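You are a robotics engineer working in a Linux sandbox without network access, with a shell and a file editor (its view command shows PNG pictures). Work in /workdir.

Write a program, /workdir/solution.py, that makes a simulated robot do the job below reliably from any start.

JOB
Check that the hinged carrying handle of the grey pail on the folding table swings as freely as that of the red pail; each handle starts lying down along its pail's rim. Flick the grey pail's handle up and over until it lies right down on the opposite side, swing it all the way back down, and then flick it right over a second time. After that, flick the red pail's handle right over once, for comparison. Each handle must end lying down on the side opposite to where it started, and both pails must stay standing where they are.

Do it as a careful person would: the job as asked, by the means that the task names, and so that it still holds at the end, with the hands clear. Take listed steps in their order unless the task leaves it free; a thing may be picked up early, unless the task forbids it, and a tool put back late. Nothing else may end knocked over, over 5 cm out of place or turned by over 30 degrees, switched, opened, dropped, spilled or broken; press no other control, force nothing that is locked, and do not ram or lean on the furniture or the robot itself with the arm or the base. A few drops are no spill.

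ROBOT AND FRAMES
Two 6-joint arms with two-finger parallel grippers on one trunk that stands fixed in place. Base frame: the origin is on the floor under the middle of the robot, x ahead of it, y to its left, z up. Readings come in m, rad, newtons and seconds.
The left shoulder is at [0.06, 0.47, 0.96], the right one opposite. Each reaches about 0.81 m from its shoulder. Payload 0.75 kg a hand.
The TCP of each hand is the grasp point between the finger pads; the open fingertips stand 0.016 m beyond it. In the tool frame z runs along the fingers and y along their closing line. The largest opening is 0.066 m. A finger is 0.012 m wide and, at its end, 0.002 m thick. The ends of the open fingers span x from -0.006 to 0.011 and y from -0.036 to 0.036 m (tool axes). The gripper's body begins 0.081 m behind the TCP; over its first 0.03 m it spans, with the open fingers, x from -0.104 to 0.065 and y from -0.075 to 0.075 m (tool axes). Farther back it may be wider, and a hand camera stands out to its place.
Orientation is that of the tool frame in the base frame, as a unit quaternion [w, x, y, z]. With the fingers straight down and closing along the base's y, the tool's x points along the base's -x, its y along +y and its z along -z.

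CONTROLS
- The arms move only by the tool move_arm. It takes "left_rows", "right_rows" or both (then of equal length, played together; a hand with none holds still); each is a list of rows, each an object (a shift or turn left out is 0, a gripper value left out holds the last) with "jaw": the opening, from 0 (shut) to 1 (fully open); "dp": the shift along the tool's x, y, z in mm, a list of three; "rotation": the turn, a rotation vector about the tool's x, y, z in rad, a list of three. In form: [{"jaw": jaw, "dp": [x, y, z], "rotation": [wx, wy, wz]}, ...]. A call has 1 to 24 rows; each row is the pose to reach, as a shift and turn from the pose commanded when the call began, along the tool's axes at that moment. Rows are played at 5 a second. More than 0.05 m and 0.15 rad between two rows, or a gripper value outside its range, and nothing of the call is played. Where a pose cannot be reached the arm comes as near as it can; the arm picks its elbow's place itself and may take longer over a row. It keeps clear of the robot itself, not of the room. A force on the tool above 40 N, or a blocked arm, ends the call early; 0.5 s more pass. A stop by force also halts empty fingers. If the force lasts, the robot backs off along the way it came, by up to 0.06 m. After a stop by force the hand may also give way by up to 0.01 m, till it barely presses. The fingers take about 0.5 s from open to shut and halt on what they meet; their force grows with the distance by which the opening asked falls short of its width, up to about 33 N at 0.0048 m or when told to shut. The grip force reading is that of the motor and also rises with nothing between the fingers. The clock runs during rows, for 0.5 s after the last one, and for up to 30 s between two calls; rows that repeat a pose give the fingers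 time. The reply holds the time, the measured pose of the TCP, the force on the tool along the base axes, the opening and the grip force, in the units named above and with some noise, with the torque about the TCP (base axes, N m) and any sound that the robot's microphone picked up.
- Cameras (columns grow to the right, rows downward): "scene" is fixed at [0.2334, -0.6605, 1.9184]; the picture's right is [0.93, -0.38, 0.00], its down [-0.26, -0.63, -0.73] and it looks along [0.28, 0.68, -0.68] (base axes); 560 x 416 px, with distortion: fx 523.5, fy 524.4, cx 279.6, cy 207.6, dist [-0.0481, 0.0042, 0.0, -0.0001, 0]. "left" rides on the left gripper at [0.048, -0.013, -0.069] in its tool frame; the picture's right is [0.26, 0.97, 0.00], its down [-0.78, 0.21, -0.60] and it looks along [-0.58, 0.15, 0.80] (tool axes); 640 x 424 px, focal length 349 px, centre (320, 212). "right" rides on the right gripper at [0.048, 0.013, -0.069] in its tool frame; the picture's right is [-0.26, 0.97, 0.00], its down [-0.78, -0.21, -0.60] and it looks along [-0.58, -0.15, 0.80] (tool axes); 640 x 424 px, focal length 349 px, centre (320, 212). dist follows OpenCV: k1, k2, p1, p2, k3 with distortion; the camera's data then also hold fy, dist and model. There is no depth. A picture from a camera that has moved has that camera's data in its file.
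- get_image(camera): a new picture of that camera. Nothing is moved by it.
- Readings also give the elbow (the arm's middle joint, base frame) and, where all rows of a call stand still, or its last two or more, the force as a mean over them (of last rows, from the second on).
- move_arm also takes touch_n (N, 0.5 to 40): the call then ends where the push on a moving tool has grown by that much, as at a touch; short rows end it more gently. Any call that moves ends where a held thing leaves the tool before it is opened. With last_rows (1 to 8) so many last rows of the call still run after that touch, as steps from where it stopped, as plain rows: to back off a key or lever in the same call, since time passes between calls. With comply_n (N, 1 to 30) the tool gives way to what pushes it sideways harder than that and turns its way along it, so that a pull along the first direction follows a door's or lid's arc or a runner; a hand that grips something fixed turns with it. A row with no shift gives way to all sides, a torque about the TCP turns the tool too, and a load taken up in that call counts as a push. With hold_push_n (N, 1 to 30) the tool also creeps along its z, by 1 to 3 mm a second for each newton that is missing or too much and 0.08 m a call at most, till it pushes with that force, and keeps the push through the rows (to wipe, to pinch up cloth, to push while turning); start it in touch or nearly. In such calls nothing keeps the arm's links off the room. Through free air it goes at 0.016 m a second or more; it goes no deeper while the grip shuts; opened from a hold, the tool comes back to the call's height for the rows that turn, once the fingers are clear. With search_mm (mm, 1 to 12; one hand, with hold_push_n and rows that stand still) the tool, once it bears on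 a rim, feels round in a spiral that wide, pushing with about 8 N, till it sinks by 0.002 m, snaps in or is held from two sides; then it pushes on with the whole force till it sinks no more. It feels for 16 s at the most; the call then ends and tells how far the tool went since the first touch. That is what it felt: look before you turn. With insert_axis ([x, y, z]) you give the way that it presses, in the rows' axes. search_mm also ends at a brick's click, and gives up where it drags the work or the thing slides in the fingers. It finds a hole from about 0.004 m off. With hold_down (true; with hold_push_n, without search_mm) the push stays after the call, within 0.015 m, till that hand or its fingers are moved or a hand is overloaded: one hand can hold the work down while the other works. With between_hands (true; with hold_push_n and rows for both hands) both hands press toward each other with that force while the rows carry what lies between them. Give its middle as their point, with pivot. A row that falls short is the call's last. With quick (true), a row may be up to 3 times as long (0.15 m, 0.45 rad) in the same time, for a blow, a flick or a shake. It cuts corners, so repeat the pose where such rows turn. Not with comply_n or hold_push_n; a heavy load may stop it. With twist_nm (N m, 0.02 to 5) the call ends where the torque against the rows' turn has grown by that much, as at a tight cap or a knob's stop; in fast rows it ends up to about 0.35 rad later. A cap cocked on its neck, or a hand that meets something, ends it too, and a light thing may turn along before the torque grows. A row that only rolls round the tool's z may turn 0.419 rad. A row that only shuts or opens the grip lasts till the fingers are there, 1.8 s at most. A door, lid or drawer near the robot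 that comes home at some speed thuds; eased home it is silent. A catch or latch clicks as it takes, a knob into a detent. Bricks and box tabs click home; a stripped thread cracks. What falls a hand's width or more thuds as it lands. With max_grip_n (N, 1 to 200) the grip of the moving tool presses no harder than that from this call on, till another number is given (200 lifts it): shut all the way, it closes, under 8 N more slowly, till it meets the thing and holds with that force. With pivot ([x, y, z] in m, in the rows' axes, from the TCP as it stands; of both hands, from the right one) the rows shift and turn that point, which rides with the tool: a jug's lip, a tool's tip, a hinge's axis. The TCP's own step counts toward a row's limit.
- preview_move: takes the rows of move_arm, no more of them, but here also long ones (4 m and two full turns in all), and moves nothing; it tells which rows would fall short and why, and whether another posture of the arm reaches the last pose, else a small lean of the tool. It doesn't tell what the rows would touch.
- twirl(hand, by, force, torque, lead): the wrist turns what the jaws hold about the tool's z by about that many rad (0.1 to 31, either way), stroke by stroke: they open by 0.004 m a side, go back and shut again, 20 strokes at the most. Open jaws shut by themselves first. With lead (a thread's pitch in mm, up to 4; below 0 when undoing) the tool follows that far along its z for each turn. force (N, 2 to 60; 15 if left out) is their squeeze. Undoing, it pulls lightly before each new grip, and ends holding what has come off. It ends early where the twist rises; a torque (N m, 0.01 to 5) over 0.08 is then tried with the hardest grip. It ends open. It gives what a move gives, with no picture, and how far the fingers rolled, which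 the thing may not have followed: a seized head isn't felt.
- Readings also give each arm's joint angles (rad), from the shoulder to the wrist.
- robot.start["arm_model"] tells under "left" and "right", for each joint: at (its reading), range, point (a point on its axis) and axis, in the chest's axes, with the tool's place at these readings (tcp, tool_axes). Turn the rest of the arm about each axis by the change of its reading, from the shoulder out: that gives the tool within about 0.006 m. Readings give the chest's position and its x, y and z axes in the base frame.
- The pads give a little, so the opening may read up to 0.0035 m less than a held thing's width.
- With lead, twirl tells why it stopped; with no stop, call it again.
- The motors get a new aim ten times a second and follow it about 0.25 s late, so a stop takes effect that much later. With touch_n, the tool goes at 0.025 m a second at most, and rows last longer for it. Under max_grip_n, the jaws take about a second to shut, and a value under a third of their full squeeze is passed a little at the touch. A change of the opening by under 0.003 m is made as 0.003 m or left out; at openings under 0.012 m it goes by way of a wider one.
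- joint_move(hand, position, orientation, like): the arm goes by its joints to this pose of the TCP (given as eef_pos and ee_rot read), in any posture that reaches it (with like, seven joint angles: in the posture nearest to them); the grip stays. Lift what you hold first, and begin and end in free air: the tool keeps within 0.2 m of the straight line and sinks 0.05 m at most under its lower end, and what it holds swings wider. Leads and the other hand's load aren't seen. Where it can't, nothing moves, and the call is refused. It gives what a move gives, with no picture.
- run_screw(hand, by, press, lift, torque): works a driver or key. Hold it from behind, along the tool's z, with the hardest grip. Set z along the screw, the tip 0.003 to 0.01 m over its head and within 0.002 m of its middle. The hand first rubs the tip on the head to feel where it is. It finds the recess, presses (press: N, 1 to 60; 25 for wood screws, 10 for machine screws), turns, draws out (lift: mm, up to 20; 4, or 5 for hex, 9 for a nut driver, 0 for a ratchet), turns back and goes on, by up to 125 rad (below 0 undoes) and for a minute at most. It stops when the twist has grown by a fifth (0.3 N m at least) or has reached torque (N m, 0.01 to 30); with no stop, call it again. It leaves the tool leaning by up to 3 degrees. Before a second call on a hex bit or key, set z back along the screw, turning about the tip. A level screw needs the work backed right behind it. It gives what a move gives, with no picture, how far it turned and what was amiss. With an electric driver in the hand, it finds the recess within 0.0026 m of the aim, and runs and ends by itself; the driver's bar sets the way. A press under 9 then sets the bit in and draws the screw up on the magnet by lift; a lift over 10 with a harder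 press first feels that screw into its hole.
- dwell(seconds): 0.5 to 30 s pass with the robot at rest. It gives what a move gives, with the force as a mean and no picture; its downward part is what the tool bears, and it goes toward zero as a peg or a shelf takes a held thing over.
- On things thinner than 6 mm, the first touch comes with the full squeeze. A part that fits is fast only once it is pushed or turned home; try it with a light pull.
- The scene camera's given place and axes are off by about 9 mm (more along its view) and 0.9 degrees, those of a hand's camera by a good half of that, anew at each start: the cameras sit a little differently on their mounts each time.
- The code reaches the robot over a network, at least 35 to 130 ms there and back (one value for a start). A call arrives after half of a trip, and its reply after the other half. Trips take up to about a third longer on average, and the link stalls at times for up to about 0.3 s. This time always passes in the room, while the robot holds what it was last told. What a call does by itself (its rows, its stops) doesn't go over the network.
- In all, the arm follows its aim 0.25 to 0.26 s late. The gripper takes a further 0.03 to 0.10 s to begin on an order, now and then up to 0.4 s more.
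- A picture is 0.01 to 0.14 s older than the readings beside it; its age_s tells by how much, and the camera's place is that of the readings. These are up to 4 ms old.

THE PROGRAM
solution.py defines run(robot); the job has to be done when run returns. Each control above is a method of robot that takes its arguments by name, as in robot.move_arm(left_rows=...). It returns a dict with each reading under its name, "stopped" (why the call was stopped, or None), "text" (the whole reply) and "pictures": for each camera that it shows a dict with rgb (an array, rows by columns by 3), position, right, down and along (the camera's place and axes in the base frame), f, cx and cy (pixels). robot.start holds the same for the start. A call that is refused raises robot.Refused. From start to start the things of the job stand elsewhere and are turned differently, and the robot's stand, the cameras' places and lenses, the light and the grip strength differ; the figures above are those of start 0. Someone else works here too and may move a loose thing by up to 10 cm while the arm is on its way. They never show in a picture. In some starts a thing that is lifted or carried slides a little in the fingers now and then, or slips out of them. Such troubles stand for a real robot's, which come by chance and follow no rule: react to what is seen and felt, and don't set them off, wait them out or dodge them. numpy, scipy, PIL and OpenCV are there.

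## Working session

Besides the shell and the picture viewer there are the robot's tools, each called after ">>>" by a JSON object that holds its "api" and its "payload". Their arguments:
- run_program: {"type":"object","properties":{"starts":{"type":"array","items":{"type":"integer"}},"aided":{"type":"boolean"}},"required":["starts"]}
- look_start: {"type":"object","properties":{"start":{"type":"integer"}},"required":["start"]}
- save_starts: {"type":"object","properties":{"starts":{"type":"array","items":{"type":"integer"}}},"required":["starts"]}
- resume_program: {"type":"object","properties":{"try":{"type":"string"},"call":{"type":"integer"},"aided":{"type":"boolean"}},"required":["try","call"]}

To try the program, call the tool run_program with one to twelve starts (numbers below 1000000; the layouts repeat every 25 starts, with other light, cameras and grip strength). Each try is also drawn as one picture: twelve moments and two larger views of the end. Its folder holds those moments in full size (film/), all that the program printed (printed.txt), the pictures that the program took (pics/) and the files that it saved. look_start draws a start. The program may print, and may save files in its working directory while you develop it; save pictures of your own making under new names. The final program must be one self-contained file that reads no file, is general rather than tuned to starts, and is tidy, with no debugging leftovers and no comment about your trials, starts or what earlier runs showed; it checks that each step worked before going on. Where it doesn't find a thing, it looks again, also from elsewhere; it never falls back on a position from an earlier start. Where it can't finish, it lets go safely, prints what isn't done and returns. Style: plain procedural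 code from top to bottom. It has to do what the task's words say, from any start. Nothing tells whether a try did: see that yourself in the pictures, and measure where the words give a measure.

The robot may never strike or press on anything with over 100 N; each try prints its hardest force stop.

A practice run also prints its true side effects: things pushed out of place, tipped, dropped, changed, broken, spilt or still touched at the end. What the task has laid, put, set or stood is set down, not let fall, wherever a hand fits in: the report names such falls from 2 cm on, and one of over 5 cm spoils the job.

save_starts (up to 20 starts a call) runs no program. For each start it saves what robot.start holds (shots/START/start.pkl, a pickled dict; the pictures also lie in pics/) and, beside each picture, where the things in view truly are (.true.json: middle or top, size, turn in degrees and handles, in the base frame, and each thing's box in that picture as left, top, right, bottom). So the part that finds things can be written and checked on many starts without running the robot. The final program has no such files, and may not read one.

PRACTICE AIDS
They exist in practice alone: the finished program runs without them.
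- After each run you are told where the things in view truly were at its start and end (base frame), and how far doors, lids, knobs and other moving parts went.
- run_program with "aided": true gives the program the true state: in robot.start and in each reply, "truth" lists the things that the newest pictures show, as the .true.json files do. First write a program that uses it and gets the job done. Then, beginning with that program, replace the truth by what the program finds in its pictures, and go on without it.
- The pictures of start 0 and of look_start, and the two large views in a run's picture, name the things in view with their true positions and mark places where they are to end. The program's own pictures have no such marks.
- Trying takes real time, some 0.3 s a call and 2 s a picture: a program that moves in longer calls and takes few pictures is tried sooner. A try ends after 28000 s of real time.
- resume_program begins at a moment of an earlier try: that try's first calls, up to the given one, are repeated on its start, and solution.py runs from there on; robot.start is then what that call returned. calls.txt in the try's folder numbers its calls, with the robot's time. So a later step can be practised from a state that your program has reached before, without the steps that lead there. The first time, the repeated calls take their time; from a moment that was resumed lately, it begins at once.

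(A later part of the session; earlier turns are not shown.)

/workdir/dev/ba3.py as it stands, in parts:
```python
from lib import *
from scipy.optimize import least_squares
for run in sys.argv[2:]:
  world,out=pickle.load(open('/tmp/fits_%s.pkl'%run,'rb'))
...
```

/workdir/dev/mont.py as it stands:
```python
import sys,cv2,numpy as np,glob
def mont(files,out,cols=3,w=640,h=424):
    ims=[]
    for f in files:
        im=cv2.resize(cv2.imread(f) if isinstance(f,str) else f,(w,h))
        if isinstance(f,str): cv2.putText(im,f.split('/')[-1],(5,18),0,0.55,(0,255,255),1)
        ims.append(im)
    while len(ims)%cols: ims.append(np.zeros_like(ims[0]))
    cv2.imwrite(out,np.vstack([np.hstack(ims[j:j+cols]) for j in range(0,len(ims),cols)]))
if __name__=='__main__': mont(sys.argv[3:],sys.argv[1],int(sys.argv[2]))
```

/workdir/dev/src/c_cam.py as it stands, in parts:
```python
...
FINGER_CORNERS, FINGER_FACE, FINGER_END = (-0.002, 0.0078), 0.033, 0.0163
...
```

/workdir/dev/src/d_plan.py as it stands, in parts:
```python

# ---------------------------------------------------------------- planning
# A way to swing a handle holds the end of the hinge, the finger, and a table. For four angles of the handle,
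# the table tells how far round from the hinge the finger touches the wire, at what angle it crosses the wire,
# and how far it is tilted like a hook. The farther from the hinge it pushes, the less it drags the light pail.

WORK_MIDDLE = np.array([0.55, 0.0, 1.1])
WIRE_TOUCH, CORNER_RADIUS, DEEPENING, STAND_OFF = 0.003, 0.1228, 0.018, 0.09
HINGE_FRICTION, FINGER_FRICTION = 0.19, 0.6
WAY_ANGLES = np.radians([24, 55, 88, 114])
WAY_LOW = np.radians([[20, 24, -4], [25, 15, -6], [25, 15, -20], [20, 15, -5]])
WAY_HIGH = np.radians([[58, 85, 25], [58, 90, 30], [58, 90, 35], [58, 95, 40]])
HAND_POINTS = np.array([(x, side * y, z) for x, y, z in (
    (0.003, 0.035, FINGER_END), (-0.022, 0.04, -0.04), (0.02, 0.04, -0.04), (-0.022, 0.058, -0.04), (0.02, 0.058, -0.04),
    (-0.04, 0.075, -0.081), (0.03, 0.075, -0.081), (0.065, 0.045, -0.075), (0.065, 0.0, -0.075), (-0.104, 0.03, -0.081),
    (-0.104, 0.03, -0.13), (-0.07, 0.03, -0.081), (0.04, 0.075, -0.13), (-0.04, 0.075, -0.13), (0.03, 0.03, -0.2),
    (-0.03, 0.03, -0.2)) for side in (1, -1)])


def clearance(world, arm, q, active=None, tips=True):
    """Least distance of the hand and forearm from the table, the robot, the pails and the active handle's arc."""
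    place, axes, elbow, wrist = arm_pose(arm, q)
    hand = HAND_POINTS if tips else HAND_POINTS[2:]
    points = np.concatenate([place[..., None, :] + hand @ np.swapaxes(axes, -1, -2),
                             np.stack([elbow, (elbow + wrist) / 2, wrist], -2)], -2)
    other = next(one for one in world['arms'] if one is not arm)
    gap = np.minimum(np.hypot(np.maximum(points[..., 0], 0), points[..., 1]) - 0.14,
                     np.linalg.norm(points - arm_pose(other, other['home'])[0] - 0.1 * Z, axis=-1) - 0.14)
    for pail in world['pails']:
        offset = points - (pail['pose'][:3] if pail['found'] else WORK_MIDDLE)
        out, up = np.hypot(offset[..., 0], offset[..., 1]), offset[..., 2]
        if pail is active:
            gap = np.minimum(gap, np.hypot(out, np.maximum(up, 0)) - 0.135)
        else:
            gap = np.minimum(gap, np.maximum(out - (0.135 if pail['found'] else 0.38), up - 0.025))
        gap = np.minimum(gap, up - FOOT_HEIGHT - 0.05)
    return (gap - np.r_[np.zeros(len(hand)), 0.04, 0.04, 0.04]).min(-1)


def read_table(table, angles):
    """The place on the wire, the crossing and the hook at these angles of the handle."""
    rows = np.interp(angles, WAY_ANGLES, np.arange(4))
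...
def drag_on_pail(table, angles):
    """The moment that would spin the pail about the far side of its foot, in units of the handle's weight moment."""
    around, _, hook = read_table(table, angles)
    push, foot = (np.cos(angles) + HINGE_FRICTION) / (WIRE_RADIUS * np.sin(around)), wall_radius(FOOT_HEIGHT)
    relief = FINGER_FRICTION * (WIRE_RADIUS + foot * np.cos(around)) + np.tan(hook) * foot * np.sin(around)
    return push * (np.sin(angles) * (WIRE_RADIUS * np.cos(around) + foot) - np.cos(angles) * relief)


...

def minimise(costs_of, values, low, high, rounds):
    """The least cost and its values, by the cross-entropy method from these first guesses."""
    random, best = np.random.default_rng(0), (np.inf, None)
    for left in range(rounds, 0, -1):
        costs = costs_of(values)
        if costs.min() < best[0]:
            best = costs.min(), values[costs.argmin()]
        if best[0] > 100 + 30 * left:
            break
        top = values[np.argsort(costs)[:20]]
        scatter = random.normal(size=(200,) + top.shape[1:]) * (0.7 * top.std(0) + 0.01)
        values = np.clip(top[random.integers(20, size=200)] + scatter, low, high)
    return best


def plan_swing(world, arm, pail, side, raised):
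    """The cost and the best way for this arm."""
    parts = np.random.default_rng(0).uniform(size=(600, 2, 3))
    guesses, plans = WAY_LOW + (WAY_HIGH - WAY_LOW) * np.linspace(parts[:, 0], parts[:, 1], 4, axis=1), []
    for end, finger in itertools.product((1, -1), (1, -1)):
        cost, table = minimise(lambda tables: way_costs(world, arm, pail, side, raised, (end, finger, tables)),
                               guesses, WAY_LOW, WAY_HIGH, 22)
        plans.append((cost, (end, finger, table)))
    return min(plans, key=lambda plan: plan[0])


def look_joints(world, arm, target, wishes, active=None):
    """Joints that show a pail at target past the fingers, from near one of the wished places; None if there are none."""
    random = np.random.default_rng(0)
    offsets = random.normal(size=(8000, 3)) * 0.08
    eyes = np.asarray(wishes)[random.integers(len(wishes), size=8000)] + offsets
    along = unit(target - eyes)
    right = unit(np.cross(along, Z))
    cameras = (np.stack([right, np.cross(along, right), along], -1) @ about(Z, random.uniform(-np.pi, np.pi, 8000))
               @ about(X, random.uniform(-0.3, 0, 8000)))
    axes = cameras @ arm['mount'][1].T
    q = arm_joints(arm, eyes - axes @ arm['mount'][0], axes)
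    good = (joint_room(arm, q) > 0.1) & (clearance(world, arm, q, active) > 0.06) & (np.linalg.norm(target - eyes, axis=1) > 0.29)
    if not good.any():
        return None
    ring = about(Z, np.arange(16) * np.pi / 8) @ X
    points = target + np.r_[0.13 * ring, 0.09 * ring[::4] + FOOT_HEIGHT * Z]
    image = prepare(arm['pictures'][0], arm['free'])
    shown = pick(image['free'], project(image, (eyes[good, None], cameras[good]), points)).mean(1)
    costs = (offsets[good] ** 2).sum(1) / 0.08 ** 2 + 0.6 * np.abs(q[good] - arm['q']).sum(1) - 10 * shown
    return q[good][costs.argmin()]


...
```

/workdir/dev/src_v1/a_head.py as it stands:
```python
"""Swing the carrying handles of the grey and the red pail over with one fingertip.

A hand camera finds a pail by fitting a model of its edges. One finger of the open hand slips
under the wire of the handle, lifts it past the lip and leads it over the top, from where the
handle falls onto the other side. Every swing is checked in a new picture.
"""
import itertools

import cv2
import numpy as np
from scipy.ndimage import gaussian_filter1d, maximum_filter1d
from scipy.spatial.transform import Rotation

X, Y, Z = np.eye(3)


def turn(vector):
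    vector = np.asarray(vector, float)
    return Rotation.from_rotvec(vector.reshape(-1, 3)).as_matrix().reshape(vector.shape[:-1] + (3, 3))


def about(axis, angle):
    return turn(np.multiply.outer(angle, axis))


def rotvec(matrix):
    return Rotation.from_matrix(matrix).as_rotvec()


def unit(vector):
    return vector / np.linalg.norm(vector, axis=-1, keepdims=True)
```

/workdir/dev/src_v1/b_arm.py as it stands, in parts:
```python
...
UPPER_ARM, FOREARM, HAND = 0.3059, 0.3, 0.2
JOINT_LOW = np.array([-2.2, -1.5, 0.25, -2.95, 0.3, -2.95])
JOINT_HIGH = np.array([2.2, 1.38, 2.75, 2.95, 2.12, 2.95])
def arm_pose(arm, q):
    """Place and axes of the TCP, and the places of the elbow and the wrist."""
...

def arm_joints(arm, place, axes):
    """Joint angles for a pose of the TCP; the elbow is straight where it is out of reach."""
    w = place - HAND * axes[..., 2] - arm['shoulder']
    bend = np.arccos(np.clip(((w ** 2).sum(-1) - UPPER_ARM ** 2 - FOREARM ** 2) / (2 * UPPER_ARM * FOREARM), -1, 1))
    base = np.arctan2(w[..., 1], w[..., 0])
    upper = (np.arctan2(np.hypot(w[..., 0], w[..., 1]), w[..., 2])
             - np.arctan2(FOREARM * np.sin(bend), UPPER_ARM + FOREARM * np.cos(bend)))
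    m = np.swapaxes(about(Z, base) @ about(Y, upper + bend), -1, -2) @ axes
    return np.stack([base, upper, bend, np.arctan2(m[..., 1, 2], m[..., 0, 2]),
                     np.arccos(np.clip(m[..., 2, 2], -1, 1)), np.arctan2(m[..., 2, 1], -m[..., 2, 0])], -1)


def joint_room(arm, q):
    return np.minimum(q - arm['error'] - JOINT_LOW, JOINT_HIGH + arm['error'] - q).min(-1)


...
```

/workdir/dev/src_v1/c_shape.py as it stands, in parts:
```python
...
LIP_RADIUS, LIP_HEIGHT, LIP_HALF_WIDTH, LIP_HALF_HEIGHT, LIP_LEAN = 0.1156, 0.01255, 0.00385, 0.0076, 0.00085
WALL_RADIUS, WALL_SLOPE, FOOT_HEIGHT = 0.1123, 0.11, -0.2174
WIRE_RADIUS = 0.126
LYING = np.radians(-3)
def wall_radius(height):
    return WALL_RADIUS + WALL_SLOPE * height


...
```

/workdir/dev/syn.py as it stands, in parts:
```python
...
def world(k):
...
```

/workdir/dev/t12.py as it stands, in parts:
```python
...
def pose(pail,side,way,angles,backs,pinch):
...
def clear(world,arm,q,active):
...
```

```bash
cd /workdir/dev; cat > t13.py <<'E'
from t12 import *
def clear2(world,arm,q,active,th,side,m=0.0):
    place,axes,elbow,wrist=arm_pose(arm,q);hand=HAND_POINTS[2:]
    points=np.concatenate([place[...,None,:]+hand@np.swapaxes(axes,-1,-2),np.stack([elbow,(elbow+wrist)/2,wrist],-2)],-2)
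    gap=np.hypot(np.maximum(points[...,0],0),points[...,1])-0.14
    for pail in world['pails']:
        offset=points-pail['pose'][:3];out,up=np.hypot(offset[...,0],offset[...,1]),offset[...,2]
        out=out-0.11*np.minimum(up+0.04,0)
        gap=np.minimum(gap,np.hypot(np.maximum(out-0.115,0),np.maximum(up-0.008,0))-0.012+np.minimum(np.maximum(out-0.115,up-0.008),0))
        if pail is active:
            lying=side*about(Z,pail['pose'][3])[:,0];ah=offset@(np.cos(th)*Z-np.sin(th)*lying)
            gap=np.minimum(gap,np.hypot(np.sqrt((offset**2).sum(-1)-ah**2)-0.126,ah)-0.005)
    return (gap-np.r_[np.zeros(len(hand)),0.035,0.035,0.035]).min(-1)
al,cr=np.meshgrid(np.arange(14,72,2),np.arange(5,121,5),indexing='ij')
for n,nm in [(3,'r+'),(32,'r+'),(13,'r+'),(15,'g+'),(96,'r+')]:
    w=world(n);k=int(nm[0]=='r');p=w['pails'][k];a=w['arms'][k];end=1-2*k
    print(n,nm,'own arm; columns theta -8 24 35 45 55 65 75 88 100 114 (max alpha/cross); left old clearance, right exact')
    for hk in (15,0,-15,-30,-45,-60):
      s=['','']
      for th in (-8,24,35,45,55,65,75,88,100,114):
        for j in (0,1):
          best=(0,0)
          for fi in (1,-1):
            T=np.radians(np.stack([al.ravel(),cr.ravel(),0*al.ravel()+hk],-1))[:,None].repeat(5,1);T[:,0,2]=np.radians(hk if th<25 else 0)
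            pl,ax=pose(p,1,(end,fi,T),np.full((len(T),1),np.radians(max(th,24.01) if th>24 else th)),0.0,0) if th<25 or th>44 else pose(p,1,(end,fi,np.radians(np.stack([al.ravel(),cr.ravel(),0*al.ravel()+hk],-1))[:,None].repeat(5,1)),np.full((len(T),1),np.radians(th)),0.0,0)
            if hk<-5: pl=pl+0.006*ax[...,2]
            q=arm_joints(a,pl,ax)
            ok=(joint_room(a,q)[:,0]>0)&((clear2(w,a,q,p,np.radians(th),1) if j else clear(w,a,q,p))[:,0]>0.004)
            if ok.any(): i=np.argmax(ok*(al.ravel()+cr.ravel()*1e-3));best=max(best,(al.ravel()[i],cr.ravel()[i]))
          s[j]+=' %2d/%-3d'%best
      print('%4d'%hk,s[0],'|',s[1])
E
python t13.py
```

```text
3 r+ own arm; columns theta -8 24 35 45 55 65 75 88 100 114 (max alpha/cross); left old clearance, right exact
  15  32/25  34/25  38/20  34/25  32/25  32/25  28/25   0/0    0/0    0/0   |  40/15  42/15  42/15  42/15  42/15  42/15  40/15  36/15   0/0   70/20 
   0  36/20  40/20  40/20  40/20  42/20  42/20  44/20  44/20  52/20  70/95  |  38/15  42/15  44/15  44/15  46/15  46/15  48/15  50/15  70/5   70/95 
 -15  30/25  38/25  40/25  42/25  44/25  46/25  50/25  58/25  70/65  70/120 |  40/15  42/20  44/20  44/20  46/20  50/20  56/15  66/10  70/65  70/120
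 -30   0/0   24/50  28/50  34/45  38/45  44/45  52/45  70/55  70/120 70/120 |  36/20  44/20  48/20  50/20  52/20  56/20  62/20  70/55  70/120 70/120
 -45   0/0    0/0    0/0    0/0    0/0    0/0    0/0    0/0    0/0    0/0   |  34/25  44/30  48/30  50/30  56/30  62/30  70/45  70/110 70/120 70/120
 -60   0/0    0/0    0/0    0/0    0/0    0/0    0/0    0/0    0/0    0/0   |  32/30  46/35  52/35  58/30  64/35  70/60  70/100 70/120 70/120 70/120
32 r+ own arm; columns theta -8 24 35 45 55 65 75 88 100 114 (max alpha/cross); left old clearance, right exact
  15  30/25  30/25  30/25  30/25  28/25  28/25  24/25   0/0    0/0    0/0   |  36/15  40/15  40/15  40/15  38/15  38/15  36/15   0/0    0/0    0/0  
   0  32/20  36/20  38/20  38/20  38/20  38/20  38/20  36/20   0/0   70/120 |  36/15  40/15  42/15  42/15  42/15  44/15  44/15  42/15  66/5   70/120
 -15  28/25  36/25  38/25  38/25  40/25  42/25  44/25  52/25  70/120 70/120 |  38/15  40/20  42/20  42/20  44/20  46/20  50/20  58/15  70/120 70/120
 -30   0/0   20/50  24/50  32/45  36/45  40/45  48/45  70/80  70/120 70/120 |  34/20  44/20  46/20  48/20  50/20  52/25  58/25  70/80  70/120 70/120
 -45   0/0    0/0    0/0    0/0    0/0    0/0    0/0    0/0    0/0    0/0   |  32/25  42/30  46/30  50/30  54/30  60/35  70/65  70/120 70/120 70/120
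 -60   0/0    0/0    0/0    0/0    0/0    0/0    0/0    0/0    0/0    0/0   |  32/30  46/35  52/35  58/30  64/35  70/90  70/120 70/120 70/120 70/120
13 r+ own arm; columns theta -8 24 35 45 55 65 75 88 100 114 (max alpha/cross); left old clearance, right exact
  15  22/25  24/25  22/25  22/25  14/30   0/0    0/0    0/0    0/0    0/0   |  28/15  32/15  30/15  30/15  24/20  20/20   0/0    0/0    0/0    0/0  
   0  24/20  30/20  30/20  30/20  24/25  22/25   0/0    0/0    0/0    0/0   |  28/15  32/15  34/15  34/15  32/15  30/15  22/20   0/0    0/0    0/0  
 -15  20/25  28/25  28/25  30/25  30/25  30/25  28/25  20/30   0/0   70/120 |  28/15  32/20  32/20  34/20  34/20  34/20  32/20  22/25   0/0   70/120
 -30   0/0   14/50  16/50  24/45  26/45  30/45  34/45  42/55  70/120 70/120 |  26/20  34/20  34/25  36/25  36/25  38/25  40/25  44/40  70/120 70/120
 -45   0/0    0/0    0/0    0/0    0/0    0/0    0/0    0/0    0/0    0/0   |  22/25  34/30  36/30  40/30  42/30  46/35  52/45  70/105 70/120 70/120
 -60   0/0    0/0    0/0    0/0    0/0    0/0    0/0    0/0    0/0    0/0   |  22/30  36/35  38/40  46/35  50/40  58/45  70/90  70/120 70/120 70/120
15 g+ own arm; columns theta -8 24 35 45 55 65 75 88 100 114 (max alpha/cross); left old clearance, right exact
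  15  26/25  26/25  26/25  26/25  24/25  16/30   0/0    0/0    0/0    0/0   |  32/15  34/15  34/15  34/15  34/15  26/20   0/0    0/0    0/0    0/0  
   0  28/20  32/20  32/20  34/20  32/20  32/20  30/20   0/0    0/0   70/120 |  32/15  36/15  38/15  38/15  38/15  36/15  34/15  18/20   0/0   70/120
 -15  24/25  32/25  32/25  34/25  34/25  36/25  36/25  36/25  24/35  70/120 |  32/15  34/20  36/20  38/20  38/20  38/20  40/20  38/20  26/25  70/120
 -30   0/0   16/50  20/50  26/45  30/45  34/45  40/45  56/45  70/120 70/120 |  30/20  38/20  40/20  40/25  42/25  44/25  48/25  56/45  70/120 70/120
 -45   0/0    0/0    0/0    0/0    0/0    0/0    0/0    0/0    0/0    0/0   |  28/25  38/30  40/30  44/30  48/30  52/35  60/45  70/120 70/120 70/120
 -60   0/0    0/0    0/0    0/0    0/0    0/0    0/0    0/0    0/0    0/0   |  26/30  40/35  46/35  50/35  56/40  66/50  70/115 70/120 70/120 70/120
96 r+ own arm; columns theta -8 24 35 45 55 65 75 88 100 114 (max alpha/cross); left old clearance, right exact
  15  26/25  28/25  26/25  26/25  24/25  16/30   0/0    0/0    0/0    0/0   |  32/15  36/15  34/15  34/15  34/15  26/20   0/0    0/0    0/0    0/0  
   0  28/20  32/20  34/20  34/20  34/20  32/20  30/20   0/0    0/0    0/0   |  32/15  36/15  38/15  38/15  38/15  36/15  34/15   0/0    0/0    0/0  
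 -15  24/25  32/25  34/25  34/25  36/25  36/25  36/25  38/25  34/55  70/120 |  32/15  36/20  36/20  38/20  38/20  40/20  40/20  40/20  34/55  70/120
 -30   0/0   18/50  20/50  28/45  30/45  36/45  42/45  56/50  70/120 70/120 |  30/20  38/20  40/20  40/25  42/25  44/30  48/25  56/50  70/120 70/120
 -45   0/0    0/0    0/0    0/0    0/0    0/0    0/0    0/0    0/0    0/0   |  26/25  38/30  40/30  44/30  48/30  52/35  60/40  70/110 70/120 70/120
 -60   0/0    0/0    0/0    0/0    0/0    0/0    0/0    0/0    0/0    0/0   |  26/30  40/35  46/35  50/35  56/35  64/50  70/95  70/120 70/120 70/120
```

```bash
cd /workdir/dev; cat > t15.py <<'E'
from lib import *
def full(al,th,hk,mu,slide=False,W=22.):
    al,th,hk=np.radians([al,th,hk]);lying,hinge=X,Y
    bow,ahead=np.cos(th)*lying+np.sin(th)*Z,np.cos(th)*Z-np.sin(th)*lying
    outward,along=np.sin(al)*bow+np.cos(al)*hinge,np.cos(al)*bow-np.sin(al)*hinge
    face,inward=np.cos(hk)*ahead+np.sin(hk)*outward,np.sin(hk)*ahead-np.cos(hk)*outward
    r,t=[v.ravel()[:,None] for v in np.meshgrid(np.linspace(0,mu,12),np.linspace(0,2*np.pi,72))]
    if slide: r,t=np.array([[mu]]),np.array([[0.]])
    f=face+r*(np.cos(t)*along+np.sin(t)*inward); f=f[f@ahead>0.05]; f=f/(f@ahead)[:,None]*(np.cos(th)+0.19)/(0.126*np.sin(al))
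    M=np.cross(0.126*outward,f)[:,2]
    return (np.sqrt(f[:,0]**2+f[:,1]**2+(M/0.0884)**2)/(1-f[:,2]/W).clip(0.05)).min()
def old(al,th,hk): return drag_on_pail(np.radians([[al,50,hk]]*4),np.radians([th]))[0]
ths=(10,24,35,45,55,65,75,88)
for al in (25,32,40,50):
  for hk in (15,0,-15,-30,-45):
    print(al,'%4d'%hk,' '.join('%5.2f'%old(al,t,hk) for t in ths),'|',' '.join('%4.1f'%full(al,t,hk,0.6,W=40) for t in ths),'|',' '.join('%4.1f'%full(al,t,hk,1.0,W=40) for t in ths),'| slide',' '.join('%4.1f'%full(al,t,hk,1.0,True,40) for t in ths))
  print()
E
python t15.py
```

```text
25   15 -2.13 -0.82  0.13  0.82  1.28  1.46  1.36  0.84 |  1.3  1.7  1.4 12.0 16.7 16.5 13.4  6.7 |  1.3  3.0  2.1  2.1  7.4 13.4 12.9  6.6 | slide 93.8 68.6 33.9 10.3 10.6 14.1 13.0  7.5
25    0 -1.91 -0.63  0.28  0.94  1.36  1.51  1.38  0.84 |  1.0  0.7  5.4 14.4 17.6 16.8 13.5  6.6 |  0.4  0.6  1.6  0.3 11.2 14.5 13.0  6.5 | slide 86.1 60.5 32.3 17.1 15.5 15.8 13.5  7.6
25  -15 -1.69 -0.44  0.44  1.06  1.44  1.56  1.40  0.84 |  1.1  2.3 12.1 17.5 18.9 17.3 13.6  6.6 |  1.6  1.2  1.3  8.5 14.4 15.5 13.3  6.4 | slide 90.1 65.9 40.7 26.0 20.6 18.0 14.5  8.0
25  -30 -1.44 -0.23  0.62  1.20  1.54  1.62  1.43  0.84 |  4.2 12.6 18.3 20.8 20.5 17.9 13.8  6.6 |  1.6  2.3  8.5 14.5 17.1 16.6 13.5  6.3 | slide 106.3 83.7 56.9 38.2 27.7 21.5 16.2  8.7
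25  -45 -1.10  0.07  0.86  1.39  1.67  1.69  1.46  0.84 | 16.5 21.8 24.2 24.2 22.2 18.7 14.0  6.6 |  4.6 11.5 16.5 19.1 19.5 17.5 13.7  6.3 | slide 142.0 121.9 88.3 60.1 40.8 28.7 20.0 10.1

32   15 -1.71 -0.70  0.04  0.59  0.96  1.11  1.04  0.64 |  0.5  0.6  1.0  6.5 10.7 11.4  9.8  5.2 |  1.7  0.3  1.0  0.8  3.1  8.4  9.0  5.1 | slide 55.0 38.6 21.3  9.6  8.1  9.9  9.4  5.7
32    0 -1.49 -0.51  0.20  0.71  1.04  1.16  1.06  0.64 |  0.6  0.4  3.3  9.2 11.9 11.9  9.9  5.1 |  0.4  0.7  1.4  0.8  7.1  9.8  9.3  5.1 | slide 51.3 35.7 21.5 13.5 11.6 11.5 10.0  5.8
32  -15 -1.28 -0.32  0.36  0.83  1.12  1.20  1.08  0.64 |  0.6  2.2  8.2 11.9 13.2 12.4 10.0  5.1 |  1.2  1.2  0.6  6.0  9.8 10.9  9.6  5.0 | slide 54.0 39.3 26.5 18.7 15.2 13.3 10.8  6.1
32  -30 -1.02 -0.10  0.53  0.97  1.22  1.26  1.10  0.65 |  3.1  8.8 12.6 14.5 14.6 13.1 10.3  5.1 |  0.3  1.2  6.4 10.1 12.0 11.9  9.9  4.9 | slide 63.4 49.0 35.6 26.0 20.0 16.0 12.3  6.7
32  -45 -0.68  0.20  0.78  1.15  1.35  1.34  1.14  0.65 | 11.0 15.0 16.8 17.2 16.1 13.8 10.6  5.1 |  3.7  8.4 11.6 13.5 13.9 12.8 10.2  4.9 | slide 83.2 68.1 51.6 38.1 28.0 20.8 15.0  7.8

40   15 -1.41 -0.61 -0.02  0.42  0.72  0.85  0.80  0.50 |  0.4  0.3  0.8  3.6  7.1  8.1  7.3  4.1 |  0.6  1.3  0.8  0.6  1.0  5.4  6.4  4.0 | slide 38.7 27.5 16.8  9.6  7.4  7.7  7.2  4.5
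40    0 -1.19 -0.42  0.14  0.54  0.80  0.90  0.82  0.50 |  0.4  0.3  2.2  6.4  8.5  8.7  7.4  4.0 |  0.2  0.2  0.6  0.2  4.9  7.0  6.9  4.0 | slide 36.4 26.0 17.3 11.9  9.9  9.1  7.8  4.6
40  -15 -0.98 -0.23  0.29  0.66  0.88  0.94  0.84  0.50 |  0.4  2.0  6.2  8.8  9.8  9.3  7.7  4.0 |  0.7  0.8  0.6  4.7  7.3  8.1  7.3  3.9 | slide 38.3 28.6 20.6 15.4 12.5 10.6  8.6  4.9
40  -30 -0.73 -0.01  0.47  0.79  0.98  1.00  0.87  0.51 |  2.5  6.9  9.6 10.9 11.0 10.0  7.9  4.0 |  0.6  1.7  5.3  7.8  9.1  9.0  7.6  3.9 | slide 44.8 35.1 26.6 20.4 16.0 12.7  9.8  5.4
40  -45 -0.38  0.29  0.72  0.98  1.11  1.08  0.90  0.51 |  8.4 11.4 12.8 13.1 12.3 10.6  8.2  4.0 |  2.9  6.7  9.1 10.4 10.6  9.8  7.8  3.8 | slide 58.2 47.3 36.9 28.4 21.6 16.4 12.0  6.3

50   15 -1.17 -0.55 -0.08  0.27  0.52  0.63  0.61  0.38 |  0.2  0.2  0.5  1.6  4.6  5.7  5.3  3.1 |  0.2  0.2  0.4  0.9  0.5  3.4  4.6  3.1 | slide 29.6 21.9 14.9 10.0  7.5  6.7  5.8  3.5
50    0 -0.96 -0.36  0.08  0.39  0.60  0.68  0.63  0.39 |  0.3  0.3  1.5  4.5  6.2  6.5  5.6  3.1 |  0.1  0.2  0.4  0.2  3.4  5.1  5.1  3.1 | slide 28.0 21.0 15.2 11.2  9.0  7.7  6.3  3.7
50  -15 -0.74 -0.17  0.23  0.51  0.68  0.73  0.65  0.39 |  0.5  1.9  4.9  6.7  7.4  7.1  5.8  3.1 |  0.5  0.7  1.1  3.8  5.6  6.1  5.5  3.1 | slide 29.5 22.9 17.5 13.6 10.9  8.9  7.0  3.9
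50  -30 -0.49  0.05  0.41  0.65  0.78  0.78  0.68  0.39 |  2.3  5.7  7.6  8.5  8.5  7.6  6.0  3.1 |  0.6  1.9  4.5  6.3  7.1  6.9  5.8  3.0 | slide 34.3 27.5 21.7 17.1 13.5 10.6  8.0  4.3
50  -45 -0.15  0.35  0.66  0.84  0.91  0.86  0.71  0.39 |  6.7  9.2 10.2 10.3  9.6  8.2  6.3  3.1 |  2.4  5.6  7.4  8.3  8.3  7.5  6.0  2.9 | slide 44.2 36.1 28.9 22.7 17.6 13.4  9.7  5.1
```

```bash
cd /workdir/dev; cp -r src src_v2; python - <<'E'
import pickle
L=pickle.load(open('/workdir/runs/021_start1/log.pkl','rb'))
s=L[0]['start']
print(s.keys())
m=s['arm_model']['left']
for k,v in m.items(): print(k,v if k!='joints' else '');
for j in m.get('joints',[]): print(j)
E
```

```text
dict_keys(['stopped', 'text', 'clock', 'left_eef_pos', 'left_ee_rot', 'left_force', 'left_ft_torque', 'left_width', 'left_finger_force', 'left_joint angles', 'left_elbow', 'right_eef_pos', 'right_ee_rot', 'right_force', 'right_ft_torque', 'right_width', 'right_finger_force', 'right_joint angles', 'right_elbow', 'chest position', 'chest axes', 'truth', 'pictures', 'arm_model'])
at [-0.00244, -0.33528, 0.0, 1.58598, 0.00157, 1.90066, -0.00314]
range [[-3.05433, 3.05433], [-1.81514, 1.22173], [0.0, 0.0], [0.03491, 3.10669], [-3.05433, 3.05433], [-1.8326, 2.19911], [-3.05433, 3.05433]]
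point [[0.06, 0.47, -0.048], [0.06, 0.47, 0.0], [0.06, 0.47, 0.0], [0.0176, 0.4699, 0.3029], [0.2074, 0.4704, 0.3658], [0.3023, 0.4706, 0.3973], [0.3013, 0.4704, 0.2925]]
axis [[0.0, 0.0, -1.0], [-0.0025, 1.0, 0.0], [0.0, 0.0, 0.0], [-0.0025, 1.0, 0.0], [-0.9492, -0.0023, -0.3146], [-0.002, 1.0, -0.0015], [0.0099, 0.0015, 1.0]]
slides [False, False, False, False, False, False, False]
tcp [0.3004, 0.4703, 0.1975]
tool_axes [[-1.0, 0.0004, 0.0091], [0.0004, 1.0, -0.0015], [-0.0091, -0.0015, -1.0]]
```

```bash
cd /workdir/dev; python - <<'E'
import re
p='src/d_plan.py'; s=open(p).read()
head=s[:s.index('def minimise')]; 
mini=s[s.index('def minimise'):s.index('def plan_swing')]
tail=s[s.index('def look_joints'):]
new='''# ---------------------------------------------------------------- planning
# A way to swing a handle names the end of the hinge, the finger and the wrist's branch, and holds a table.
# For five angles of the handle, the table tells how far round from the hinge the finger touches the wire,
# at what angle it crosses the wire, and how far it is tilted like a hook. The farther from the hinge
# the finger pushes, the less it drags the light pail.

WORK_MIDDLE = np.array([0.55, 0.0, 1.1])
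WIRE_TOUCH, CORNER_RADIUS, TIP_LEAD, STAND_OFF = 0.003, 0.1228, 0.03, 0.09
HINGE_FRICTION, FINGER_FRICTION = 0.19, 0.6
WAY_ANGLES = np.radians([24, 48, 72, 96, 120])
WAY_LOW = np.radians([[20, 18, -8], [25, 14, -12], [30, 14, -25], [30, 14, -40], [30, 14, -10]])
WAY_HIGH = np.radians([[58, 85, 25], [58, 90, 30], [58, 90, 35], [60, 100, 35], [62, 110, 40]])
FINGER_POINTS = [(-0.012, 0.034, -0.012), (0.014, 0.034, -0.012), (-0.022, 0.036, -0.04), (0.02, 0.036, -0.04),
                 (-0.022, 0.058, -0.04), (0.02, 0.058, -0.04)]
BODY_POINTS = [(-0.04, 0.075, -0.081), (0.03, 0.075, -0.081), (-0.04, 0.075, -0.11), (0.03, 0.075, -0.11),
               (-0.04, 0.025, -0.081), (0.065, 0.028, -0.062), (0.065, 0.028, -0.095), (-0.07, 0.027, -0.085),
               (-0.104, 0.027, -0.095), (-0.104, 0.027, -0.15), (-0.065, 0.027, -0.15), (0.03, 0.03, -0.135),
               (0.03, 0.03, -0.17), (-0.03, 0.03, -0.17)]
HAND_POINTS = np.array([(x, side * y, z) for x, y, z in [(0.003, 0.035, FINGER_END)] + FINGER_POINTS + BODY_POINTS
                        for side in (1, -1)])
FOREARM_PARTS = np.array([0, 0.3, 0.55, 0.72, 0.87, 1])[:, None]


def clearance(world, arm, q, active=None, ahead=None):
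    """Least distance of the hand and forearm from the robot, the table, the pails and the active pail's handle.

    That handle may be anywhere on its arc, unless the fingertips are at it and ahead is the normal of its plane.
    """
    place, axes, elbow, wrist = arm_pose(arm, q)
    hand = HAND_POINTS if ahead is None else HAND_POINTS[2:]
    points = np.concatenate([place[..., None, :] + hand @ np.swapaxes(axes, -1, -2),
                             elbow[..., None, :] + FOREARM_PARTS * (wrist - elbow)[..., None, :]], -2)
    other = next(one for one in world['arms'] if one is not arm)
    gap = np.minimum(np.hypot(np.maximum(points[..., 0], 0), points[..., 1]) - 0.14,
                     np.linalg.norm(points - arm_pose(other, other['home'])[0] - 0.1 * Z, axis=-1) - 0.14)
    for pail in world['pails']:
        offset = points - (pail['pose'][:3] if pail['found'] else WORK_MIDDLE)
        flat, up = np.hypot(offset[..., 0], offset[..., 1]), offset[..., 2]
        roller = 0.011 * np.exp(-(offset @ about(Z, pail['pose'][3]) @ Y / 0.055) ** 2)
        out = flat - (LIP_RADIUS + roller + WALL_SLOPE * np.minimum(up + 0.04, 0) if pail['found'] else 0.37)
        body = np.where((out > 0) & (up > 0.008), np.hypot(out, up - 0.008), np.maximum(out, up - 0.008)) - 0.012
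        gap = np.minimum(np.minimum(gap, body + 0.005 * (pail is active)), up - FOOT_HEIGHT - 0.05)
        if pail is active and ahead is None:
            gap = np.minimum(gap, np.hypot(flat, np.maximum(up, 0)) - 0.135)
        elif pail is active:
            before = (offset * ahead[..., None, :]).sum(-1)
            gap = np.minimum(gap, np.maximum(np.sqrt(flat ** 2 + up ** 2 - before ** 2) - 0.122, np.abs(before) - 0.02))
    return (gap - np.r_[np.zeros(len(hand)), np.full(len(FOREARM_PARTS), 0.037)]).min(-1)


def read_table(table, angles):
    """The place on the wire, the crossing and the hook at these angles of the handle."""
    knots = np.arange(len(WAY_ANGLES))
    return np.moveaxis(np.maximum(1 - np.abs(np.interp(angles, WAY_ANGLES, knots)[..., None] - knots), 0) @ table, -1, 0)


def handle_axes(pail, side, angles):
    """The directions of the handle's bow and of its travel when it is raised from this side."""
    angles, lying = np.asarray(angles)[..., None], side * about(Z, pail['pose'][3]) @ X
    return np.cos(angles) * lying + np.sin(angles) * Z, np.cos(angles) * Z - np.sin(angles) * lying


def inner_corner(side, way):
    """The corner of the pushing fingertip that is nearest to the pail, along the tool's x."""
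    return FINGER_CORNERS[int(side * way['end'] * way['finger'] < 0)]


def swing_pose(pail, side, way, angles, backs=0.0, reach_in=0.0):
    """Poses of the TCP with the handle raised from this side by angles, drawn back along the fingers by backs."""
    around, cross, hook = read_table(way['table'], angles)[..., None]
    (bow, ahead), hinge = handle_axes(pail, side, angles), way['end'] * about(Z, pail['pose'][3]) @ Y
    outward, along = np.sin(around) * bow + np.cos(around) * hinge, np.cos(around) * bow - np.sin(around) * hinge
    face, inward = np.cos(hook) * ahead + np.sin(hook) * outward, np.sin(hook) * ahead - np.cos(hook) * outward
    face, along = unit(face - TIP_LEAD * along), unit(along + TIP_LEAD * face)
    z = np.cos(cross) * along + np.sin(cross) * inward
    x = np.cross(way['finger'] * face, z)
    first_around, first_hook = way['table'][..., :1, :1], way['table'][..., :1, 2:]
    depth = ((WIRE_RADIUS - WIRE_TOUCH * np.sin(first_hook) - CORNER_RADIUS + reach_in) / np.cos(first_hook)
             + 0.022 * np.maximum(around - first_around, 0) + 0.01 * np.maximum(np.minimum(first_hook, 0) - hook, 0))
    corner = pail['pose'][:3] + WIRE_RADIUS * outward - WIRE_TOUCH * face + depth * inward
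    place = corner - inner_corner(side, way) * x + FINGER_FACE * face - (FINGER_END + np.asarray(backs)[..., None]) * z
    return place, np.stack([x, way['finger'] * face, z], -1)


def wire_angle(way, height):
    """The handle's angle at which the wire is at this height where the finger takes it."""
    return np.arcsin(height / (WIRE_RADIUS * np.sin(way['table'][..., 0, 0])))


def swing_range(way, raised):
    """The angles between which the finger goes: from safely behind the wire till well past the top."""
    first = raised - wire_angle(way, 0.009)
    return first, np.maximum(WAY_ANGLES[-1], first + 0.7)


def drag_on_pail(table, angles):
    """The moment that would spin the pail about the far side of its foot, in units of the handle's weight moment."""
    around, _, hook = read_table(table, angles)
    push, foot = (np.cos(angles) + HINGE_FRICTION) / (WIRE_RADIUS * np.sin(around)), wall_radius(FOOT_HEIGHT)
    relief = FINGER_FRICTION * (WIRE_RADIUS + foot * np.cos(around)) + 1.5 * np.tan(hook) * foot * np.sin(around)
    return push * (np.sin(angles) * (WIRE_RADIUS * np.cos(around) + foot) - np.cos(angles) * relief)


def way_terms(world, arm, pail, side, raised, way):
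    """For each of the way's tables, how far it misses each wish, and each need; a need is met up to 1."""
    first, last = swing_range(way, raised)
    angles = first[:, None] + (last - first)[:, None] * np.r_[0, 0, np.linspace(0, 1, 17), 1]
    place, axes = swing_pose(pail, side, way, angles, np.r_[STAND_OFF, 0.04, np.zeros(17), 0.05])
    q = arm_joints(arm, place, axes, way['branch'])
    reach = np.linalg.norm(place - HAND * axes[..., 2] - arm['shoulder'], axis=-1)
    room = np.minimum(joint_room(arm, q), 1)
    gap = clearance(world, arm, q, pail, handle_axes(pail, side, angles)[1])
    leading = place + axes @ [inner_corner(side, way), FINGER_FACE * way['finger'], FINGER_END] - pail['pose'][:3]
    lip_gap = np.hypot(np.hypot(leading[..., 0], leading[..., 1]) - 0.12, np.maximum(leading[..., 2] - 0.015, 0))
    fall_gap = np.linalg.norm(leading[:, -4:], axis=-1) - WIRE_RADIUS
    travel = np.linalg.norm(np.diff(q, axis=1), axis=-1)
    head_on = (unit(axes[:, 2] @ (arm['mount'][0] - FINGER_END * Z)) * unit(place[:, 2] - pail['pose'][:3])).sum(1)
    around, cross, hook = np.moveaxis(np.degrees(way['table']), -1, 0)
    slide = np.diff(around)
    wishes = [(54 - around[:, :1]) / 14, slide / 22, np.minimum(slide[:, :3], 0), np.diff(cross) / 45, np.diff(hook) / 40,
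              (50 - cross) / [17, 50, 60, 60, 60], (18 - hook) / [15, 15, 25, 50, 60], np.minimum(hook[:, :2], 0) / 4,
              0.6 * travel]
    wishes += [np.maximum(excess, 0) for excess in (
        (drag_on_pail(way['table'], angles) - 0.5) / 0.12, (head_on[:, None] - 0.6) / 0.3, (reach - 0.575) / 0.05,
        (0.2 - room) / 0.3, (0.02 - gap) / 0.03, (0.008 - fall_gap) / 0.015)]
    needs = [(reach - 0.599) / 0.0015, (0.015 - room) / 0.015, (0.005 - gap) / 0.002, (0.012 - lip_gap) / 0.002,
             (0.005 - fall_gap[:, -2:]) / 0.002, (travel - 0.6) / 0.1]
    return np.concatenate(wishes, 1), np.maximum(np.concatenate(needs, 1), 0)


def plan_swing(world, arm, pail, side, raised):
    """The best way for this arm, with its cost; from 1000 on it is not feasible."""
    def terms(way, tables):
        return way_terms(world, arm, pail, side, raised, dict(way, table=tables.reshape(-1, *WAY_LOW.shape)))

    def misses(tables, way):
        wishes, needs = terms(way, tables)
        return np.c_[wishes, 4 * np.log1p(needs)].squeeze()

    def rates(table, way):
        near = misses(table + 1e-4 * np.eye(table.size + 1, table.size), way)
        return (near[:-1] - near[-1]).T / 1e-4

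    parts = np.random.default_rng(0).uniform(size=(300, 2, 3))
    guesses, starts, ways = WAY_LOW + (WAY_HIGH - WAY_LOW) * np.linspace(parts[:, 0], parts[:, 1], 5, axis=1), [], []
    for end, finger, branch in itertools.product((1, -1), repeat=3):
        way = {'arm': arm, 'end': end, 'finger': finger, 'branch': branch}
        costs = np.square(misses(guesses, way)).sum(1)
        starts += [(costs[best] * (1 + rank), guesses[best], way) for rank, best in enumerate(np.argsort(costs)[:3])]
    for _, guess, way in sorted(starts, key=lambda start: start[0])[:6]:
        fit = least_squares(misses, guess.ravel(), rates, (WAY_LOW.ravel(), WAY_HIGH.ravel()), args=(way,), ftol=1e-3, max_nfev=50)
        ways.append(dict(way, table=fit.x.reshape(WAY_LOW.shape), cost=2 * fit.cost + 1000 * (terms(way, fit.x)[1].max() > 1)))
    return min(ways, key=lambda way: way['cost'])


'''
open(p,'w').write(new+mini+tail)
p='src/a_head.py'; s=open(p).read()
s=s.replace("from scipy.spatial","from scipy.optimize import least_squares\nfrom scipy.spatial"); open(p,'w').write(s)
p='src/b_arm.py'; s=open(p).read()
s=s.replace("-2.95, 0.3, -2.95])","-2.95, -1.5, -2.95])")
s=s.replace('''def arm_joints(arm, place, axes):
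    """Joint angles for a pose of the TCP; the elbow is straight where it is out of reach."""''','''def arm_joints(arm, place, axes, branch=1):
    """Joint angles for a pose of the TCP; branch is the sign of the wrist's bend. Out of reach, the elbow is straight."""''')
s=s.replace('''    return np.stack([base, upper, bend, np.arctan2(m[..., 1, 2], m[..., 0, 2]),
                     np.arccos(np.clip(m[..., 2, 2], -1, 1)), np.arctan2(m[..., 2, 1], -m[..., 2, 0])], -1)''','''    return np.stack([base, upper, bend, np.arctan2(branch * m[..., 1, 2], branch * m[..., 0, 2]),
                     branch * np.arccos(np.clip(m[..., 2, 2], -1, 1)),
                     np.arctan2(branch * m[..., 2, 1], -branch * m[..., 2, 0])], -1)''')
s=s.replace('''    return np.minimum(q - arm['error'] - JOINT_LOW, JOINT_HIGH + arm['error'] - q).min(-1)''','''    """How far the joints are from their limits, and the wrist from being straight."""
    q = q - arm['error']
    return np.minimum(np.minimum(q - JOINT_LOW, JOINT_HIGH - q).min(-1), np.abs(q[..., 4]) - 0.2)''')
open(p,'w').write(s)
E
cat > syn.py <<'E'
from lib import *
import copy
W=pickle.load(open('worlds.pkl','rb'))
D=np.array([np.r_[W[n]['pails'][0]['pose'],W[n]['pails'][1]['pose']] for n in range(15)])
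P=D[:,[0,1,4,5]]
def world(k):
    if k<15: return W[k]
    r=np.random.default_rng(k); w=copy.deepcopy(W[k%15])
    while True:
        p=r.multivariate_normal(P.mean(0),np.cov(P.T))
        if (p>P.min(0)-0.012).all() and (p<P.max(0)+0.012).all() and np.hypot(*(p[:2]-p[2:]))>0.285: break
    for pail,xy in zip(w['pails'],(p[:2],p[2:])):
        pail['pose']=np.r_[xy,pail['pose'][2],np.radians(r.uniform(-20,25) if r.uniform()<0.45 else r.uniform(-88,88))]
    return w
HARD=[(3,'r+'),(6,'g+'),(13,'r+'),(15,'g+'),(15,'g-'),(20,'r+'),(32,'r+'),(35,'g+'),(41,'g+'),(51,'r+'),(54,'r+'),(55,'r+'),(56,'g+'),(72,'g+'),(73,'r+'),(89,'r+'),(96,'r+'),(0,'g+'),(0,'r+'),(1,'r+')]
def desc(w,p,side,way,raised=LYING):
    a=way['arm'];th=np.linspace(raised-0.1,2.09,30);q=arm_joints(a,*swing_pose(p,side,way,th),way['branch']);dr=drag_on_pail(way['table'],th).max()
    return '%s %.1f %d%d%d '%(a['hand'][0],way['cost'],way['end'],way['finger'],way['branch'])+' '.join('/'.join('%.0f' % v for v in row) for row in np.degrees(way['table'].T))+' drag %.2f bend %.2f room %.2f gap %.3f'%(dr,q[:,2].min(),joint_room(a,q).min(),clearance(w,a,q,p,handle_axes(p,side,th)[1]).min()),dr
if __name__=='__main__':
  out={}
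  cases=HARD[int(sys.argv[1])::2] if sys.argv[2]=='h' else [(n,nm) for n in range(int(sys.argv[1]),int(sys.argv[2]),2) for nm in ('g+','g-','r+')]
  for n,nm in cases:
        w=world(n);p=w['pails'][nm[0]=='r'];side=1 if nm[1]=='+' else -1
        t0=time.time();pl=sorted([plan_swing(w,a,p,side,LYING) for a in w['arms']],key=lambda v:v['cost']);c=pl[0]['cost']
        txt,dr=desc(w,p,side,pl[0]);out[n,nm]=(c,dr,pl[0]['branch'])
        if c>float(sys.argv[3]): print('%2d'%n,nm,'(%.3f %.3f %.0f)'%(*p['pose'][:2],np.degrees(p['pose'][3])),txt,'/%.0f %.1fs'%(pl[1]['cost'],time.time()-t0),flush=True)
  c=np.array(list(out.values()));print('n',len(c),'infeasible',(c[:,0]>=1000).sum(),'drag>.78',((c[:,0]<1000)&(c[:,1]>.78)).sum(),'flipped',(c[:,2]<0).sum())
E
cat > syn.sh <<'E'
export OMP_NUM_THREADS=1 OPENBLAS_NUM_THREADS=1; python syn.py 0 $1 $2 > /tmp/s0.txt & python syn.py 1 $1 $2 > /tmp/s1.txt; wait; cat /tmp/s0.txt /tmp/s1.txt | sort -n
E
bash syn.sh h 0
```

```text
 0 g+ (0.515 0.077 57) l 0.5 1-11 55/56/57/57/57 51/53/54/54/54 17/18/19/21/24 drag 0.50 bend 1.32 room 0.21 gap 0.017 /7359 2.0s
 0 r+ (0.550 -0.260 0) r 3.1 -111 45/47/55/55/54 38/33/32/45/51 18/18/18/13/14 drag 0.55 bend 0.52 room 0.20 gap 0.009 /8677 1.8s
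n 10 infeasible 0 drag>.78 6 flipped 1
n 10 infeasible 0 drag>.78 7 flipped 4
 1 r+ (0.550 -0.143 9) r 6.3 -111 42/45/54/53/51 32/25/24/38/48 18/18/16/7/11 drag 0.58 bend 0.44 room 0.19 gap 0.005 /2617 2.2s
 3 r+ (0.576 -0.178 19) r 33.0 -111 36/39/45/45/43 20/16/20/32/55 17/11/-8/-12/-3 drag 0.82 bend 0.30 room 0.05 gap 0.005 /2032 2.6s
 6 g+ (0.576 0.154 -18) l 28.9 1-11 36/41/48/48/44 22/17/24/52/62 17/7/-13/-15/1 drag 0.79 bend 0.30 room 0.05 gap 0.005 /1972 2.8s
13 r+ (0.566 -0.144 31) l 20.6 11-1 26/43/49/49/43 29/33/41/53/58 3/-2/15/13/15 drag 0.69 bend 0.61 room 0.14 gap 0.002 /145 2.6s
15 g+ (0.570 0.219 -27) l 87.2 1-11 30/35/39/47/59 18/17/23/39/90 5/-0/-24/-29/2 drag 1.04 bend 0.29 room 0.04 gap 0.005 /1709 2.4s
15 g- (0.570 0.219 -27) r 10.4 -1-1-1 46/46/46/46/30 52/51/46/41/56 23/28/35/35/40 drag 0.62 bend 0.32 room 0.07 gap 0.005 /1563 2.5s
20 r+ (0.557 -0.172 24) r 37.9 -111 37/39/45/45/44 18/15/20/40/64 20/12/-14/-16/-3 drag 0.84 bend 0.30 room 0.05 gap 0.005 /1522 2.5s
32 r+ (0.536 -0.221 30) r 47.0 -111 34/38/45/45/44 20/16/23/46/80 18/7/-20/-19/-4 drag 0.88 bend 0.29 room 0.04 gap 0.005 /1560 2.4s
35 g+ (0.582 0.164 -20) l 41.5 1-11 36/38/44/44/43 18/15/20/35/59 18/13/-14/-15/-4 drag 0.87 bend 0.30 room 0.05 gap 0.005 /2663 2.5s
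41 g+ (0.564 0.191 -26) l 66.2 1-11 33/35/42/45/52 18/17/25/49/81 -1/5/-25/-22/-0 drag 0.97 bend 0.28 room 0.03 gap 0.005 /1317 2.6s
51 r+ (0.528 -0.139 41) l 26.2 1-1-1 21/44/47/47/36 23/31/40/36/40 -1/-2/16/5/5 drag 0.70 bend 0.89 room 0.04 gap -0.003 /51 2.3s
54 r+ (0.582 -0.181 37) l 62.4 1-1-1 22/35/44/44/40 24/23/34/33/32 -4/-6/-7/-12/7 drag 0.92 bend 0.36 room 0.02 gap 0.001 /88 2.3s
55 r+ (0.570 -0.214 24) r 51.6 -111 34/37/44/44/41 20/16/23/47/78 17/7/-21/-20/-4 drag 0.91 bend 0.28 room 0.03 gap 0.005 /2955 2.3s
56 g+ (0.575 0.151 -47) l 92.8 -111 25/29/48/48/36 19/19/40/57/79 -0/-11/-21/-15/3 drag 1.06 bend 0.27 room 0.02 gap 0.002 /95 2.2s
72 g+ (0.582 0.198 -33) l 101.9 -111 21/35/37/37/33 19/23/34/72/92 1/-6/-17/-28/-2 drag 1.07 bend 0.29 room 0.04 gap 0.001 /1083 2.7s
73 r+ (0.578 -0.148 18) r 28.5 -111 38/40/46/46/43 19/16/18/28/50 18/14/-2/-11/-3 drag 0.79 bend 0.29 room 0.04 gap 0.005 /1870 2.2s
89 r+ (0.521 -0.152 28) r 25.1 -111 39/41/47/47/46 19/16/19/33/57 18/13/-3/-12/-3 drag 0.76 bend 0.30 room 0.05 gap 0.005 /99 2.3s
96 r+ (0.588 -0.192 23) l 36.5 11-1 30/38/44/44/37 25/26/31/50/70 12/5/-5/-4/4 drag 0.85 bend 0.41 room 0.11 gap 0.004 /78 2.7s
```

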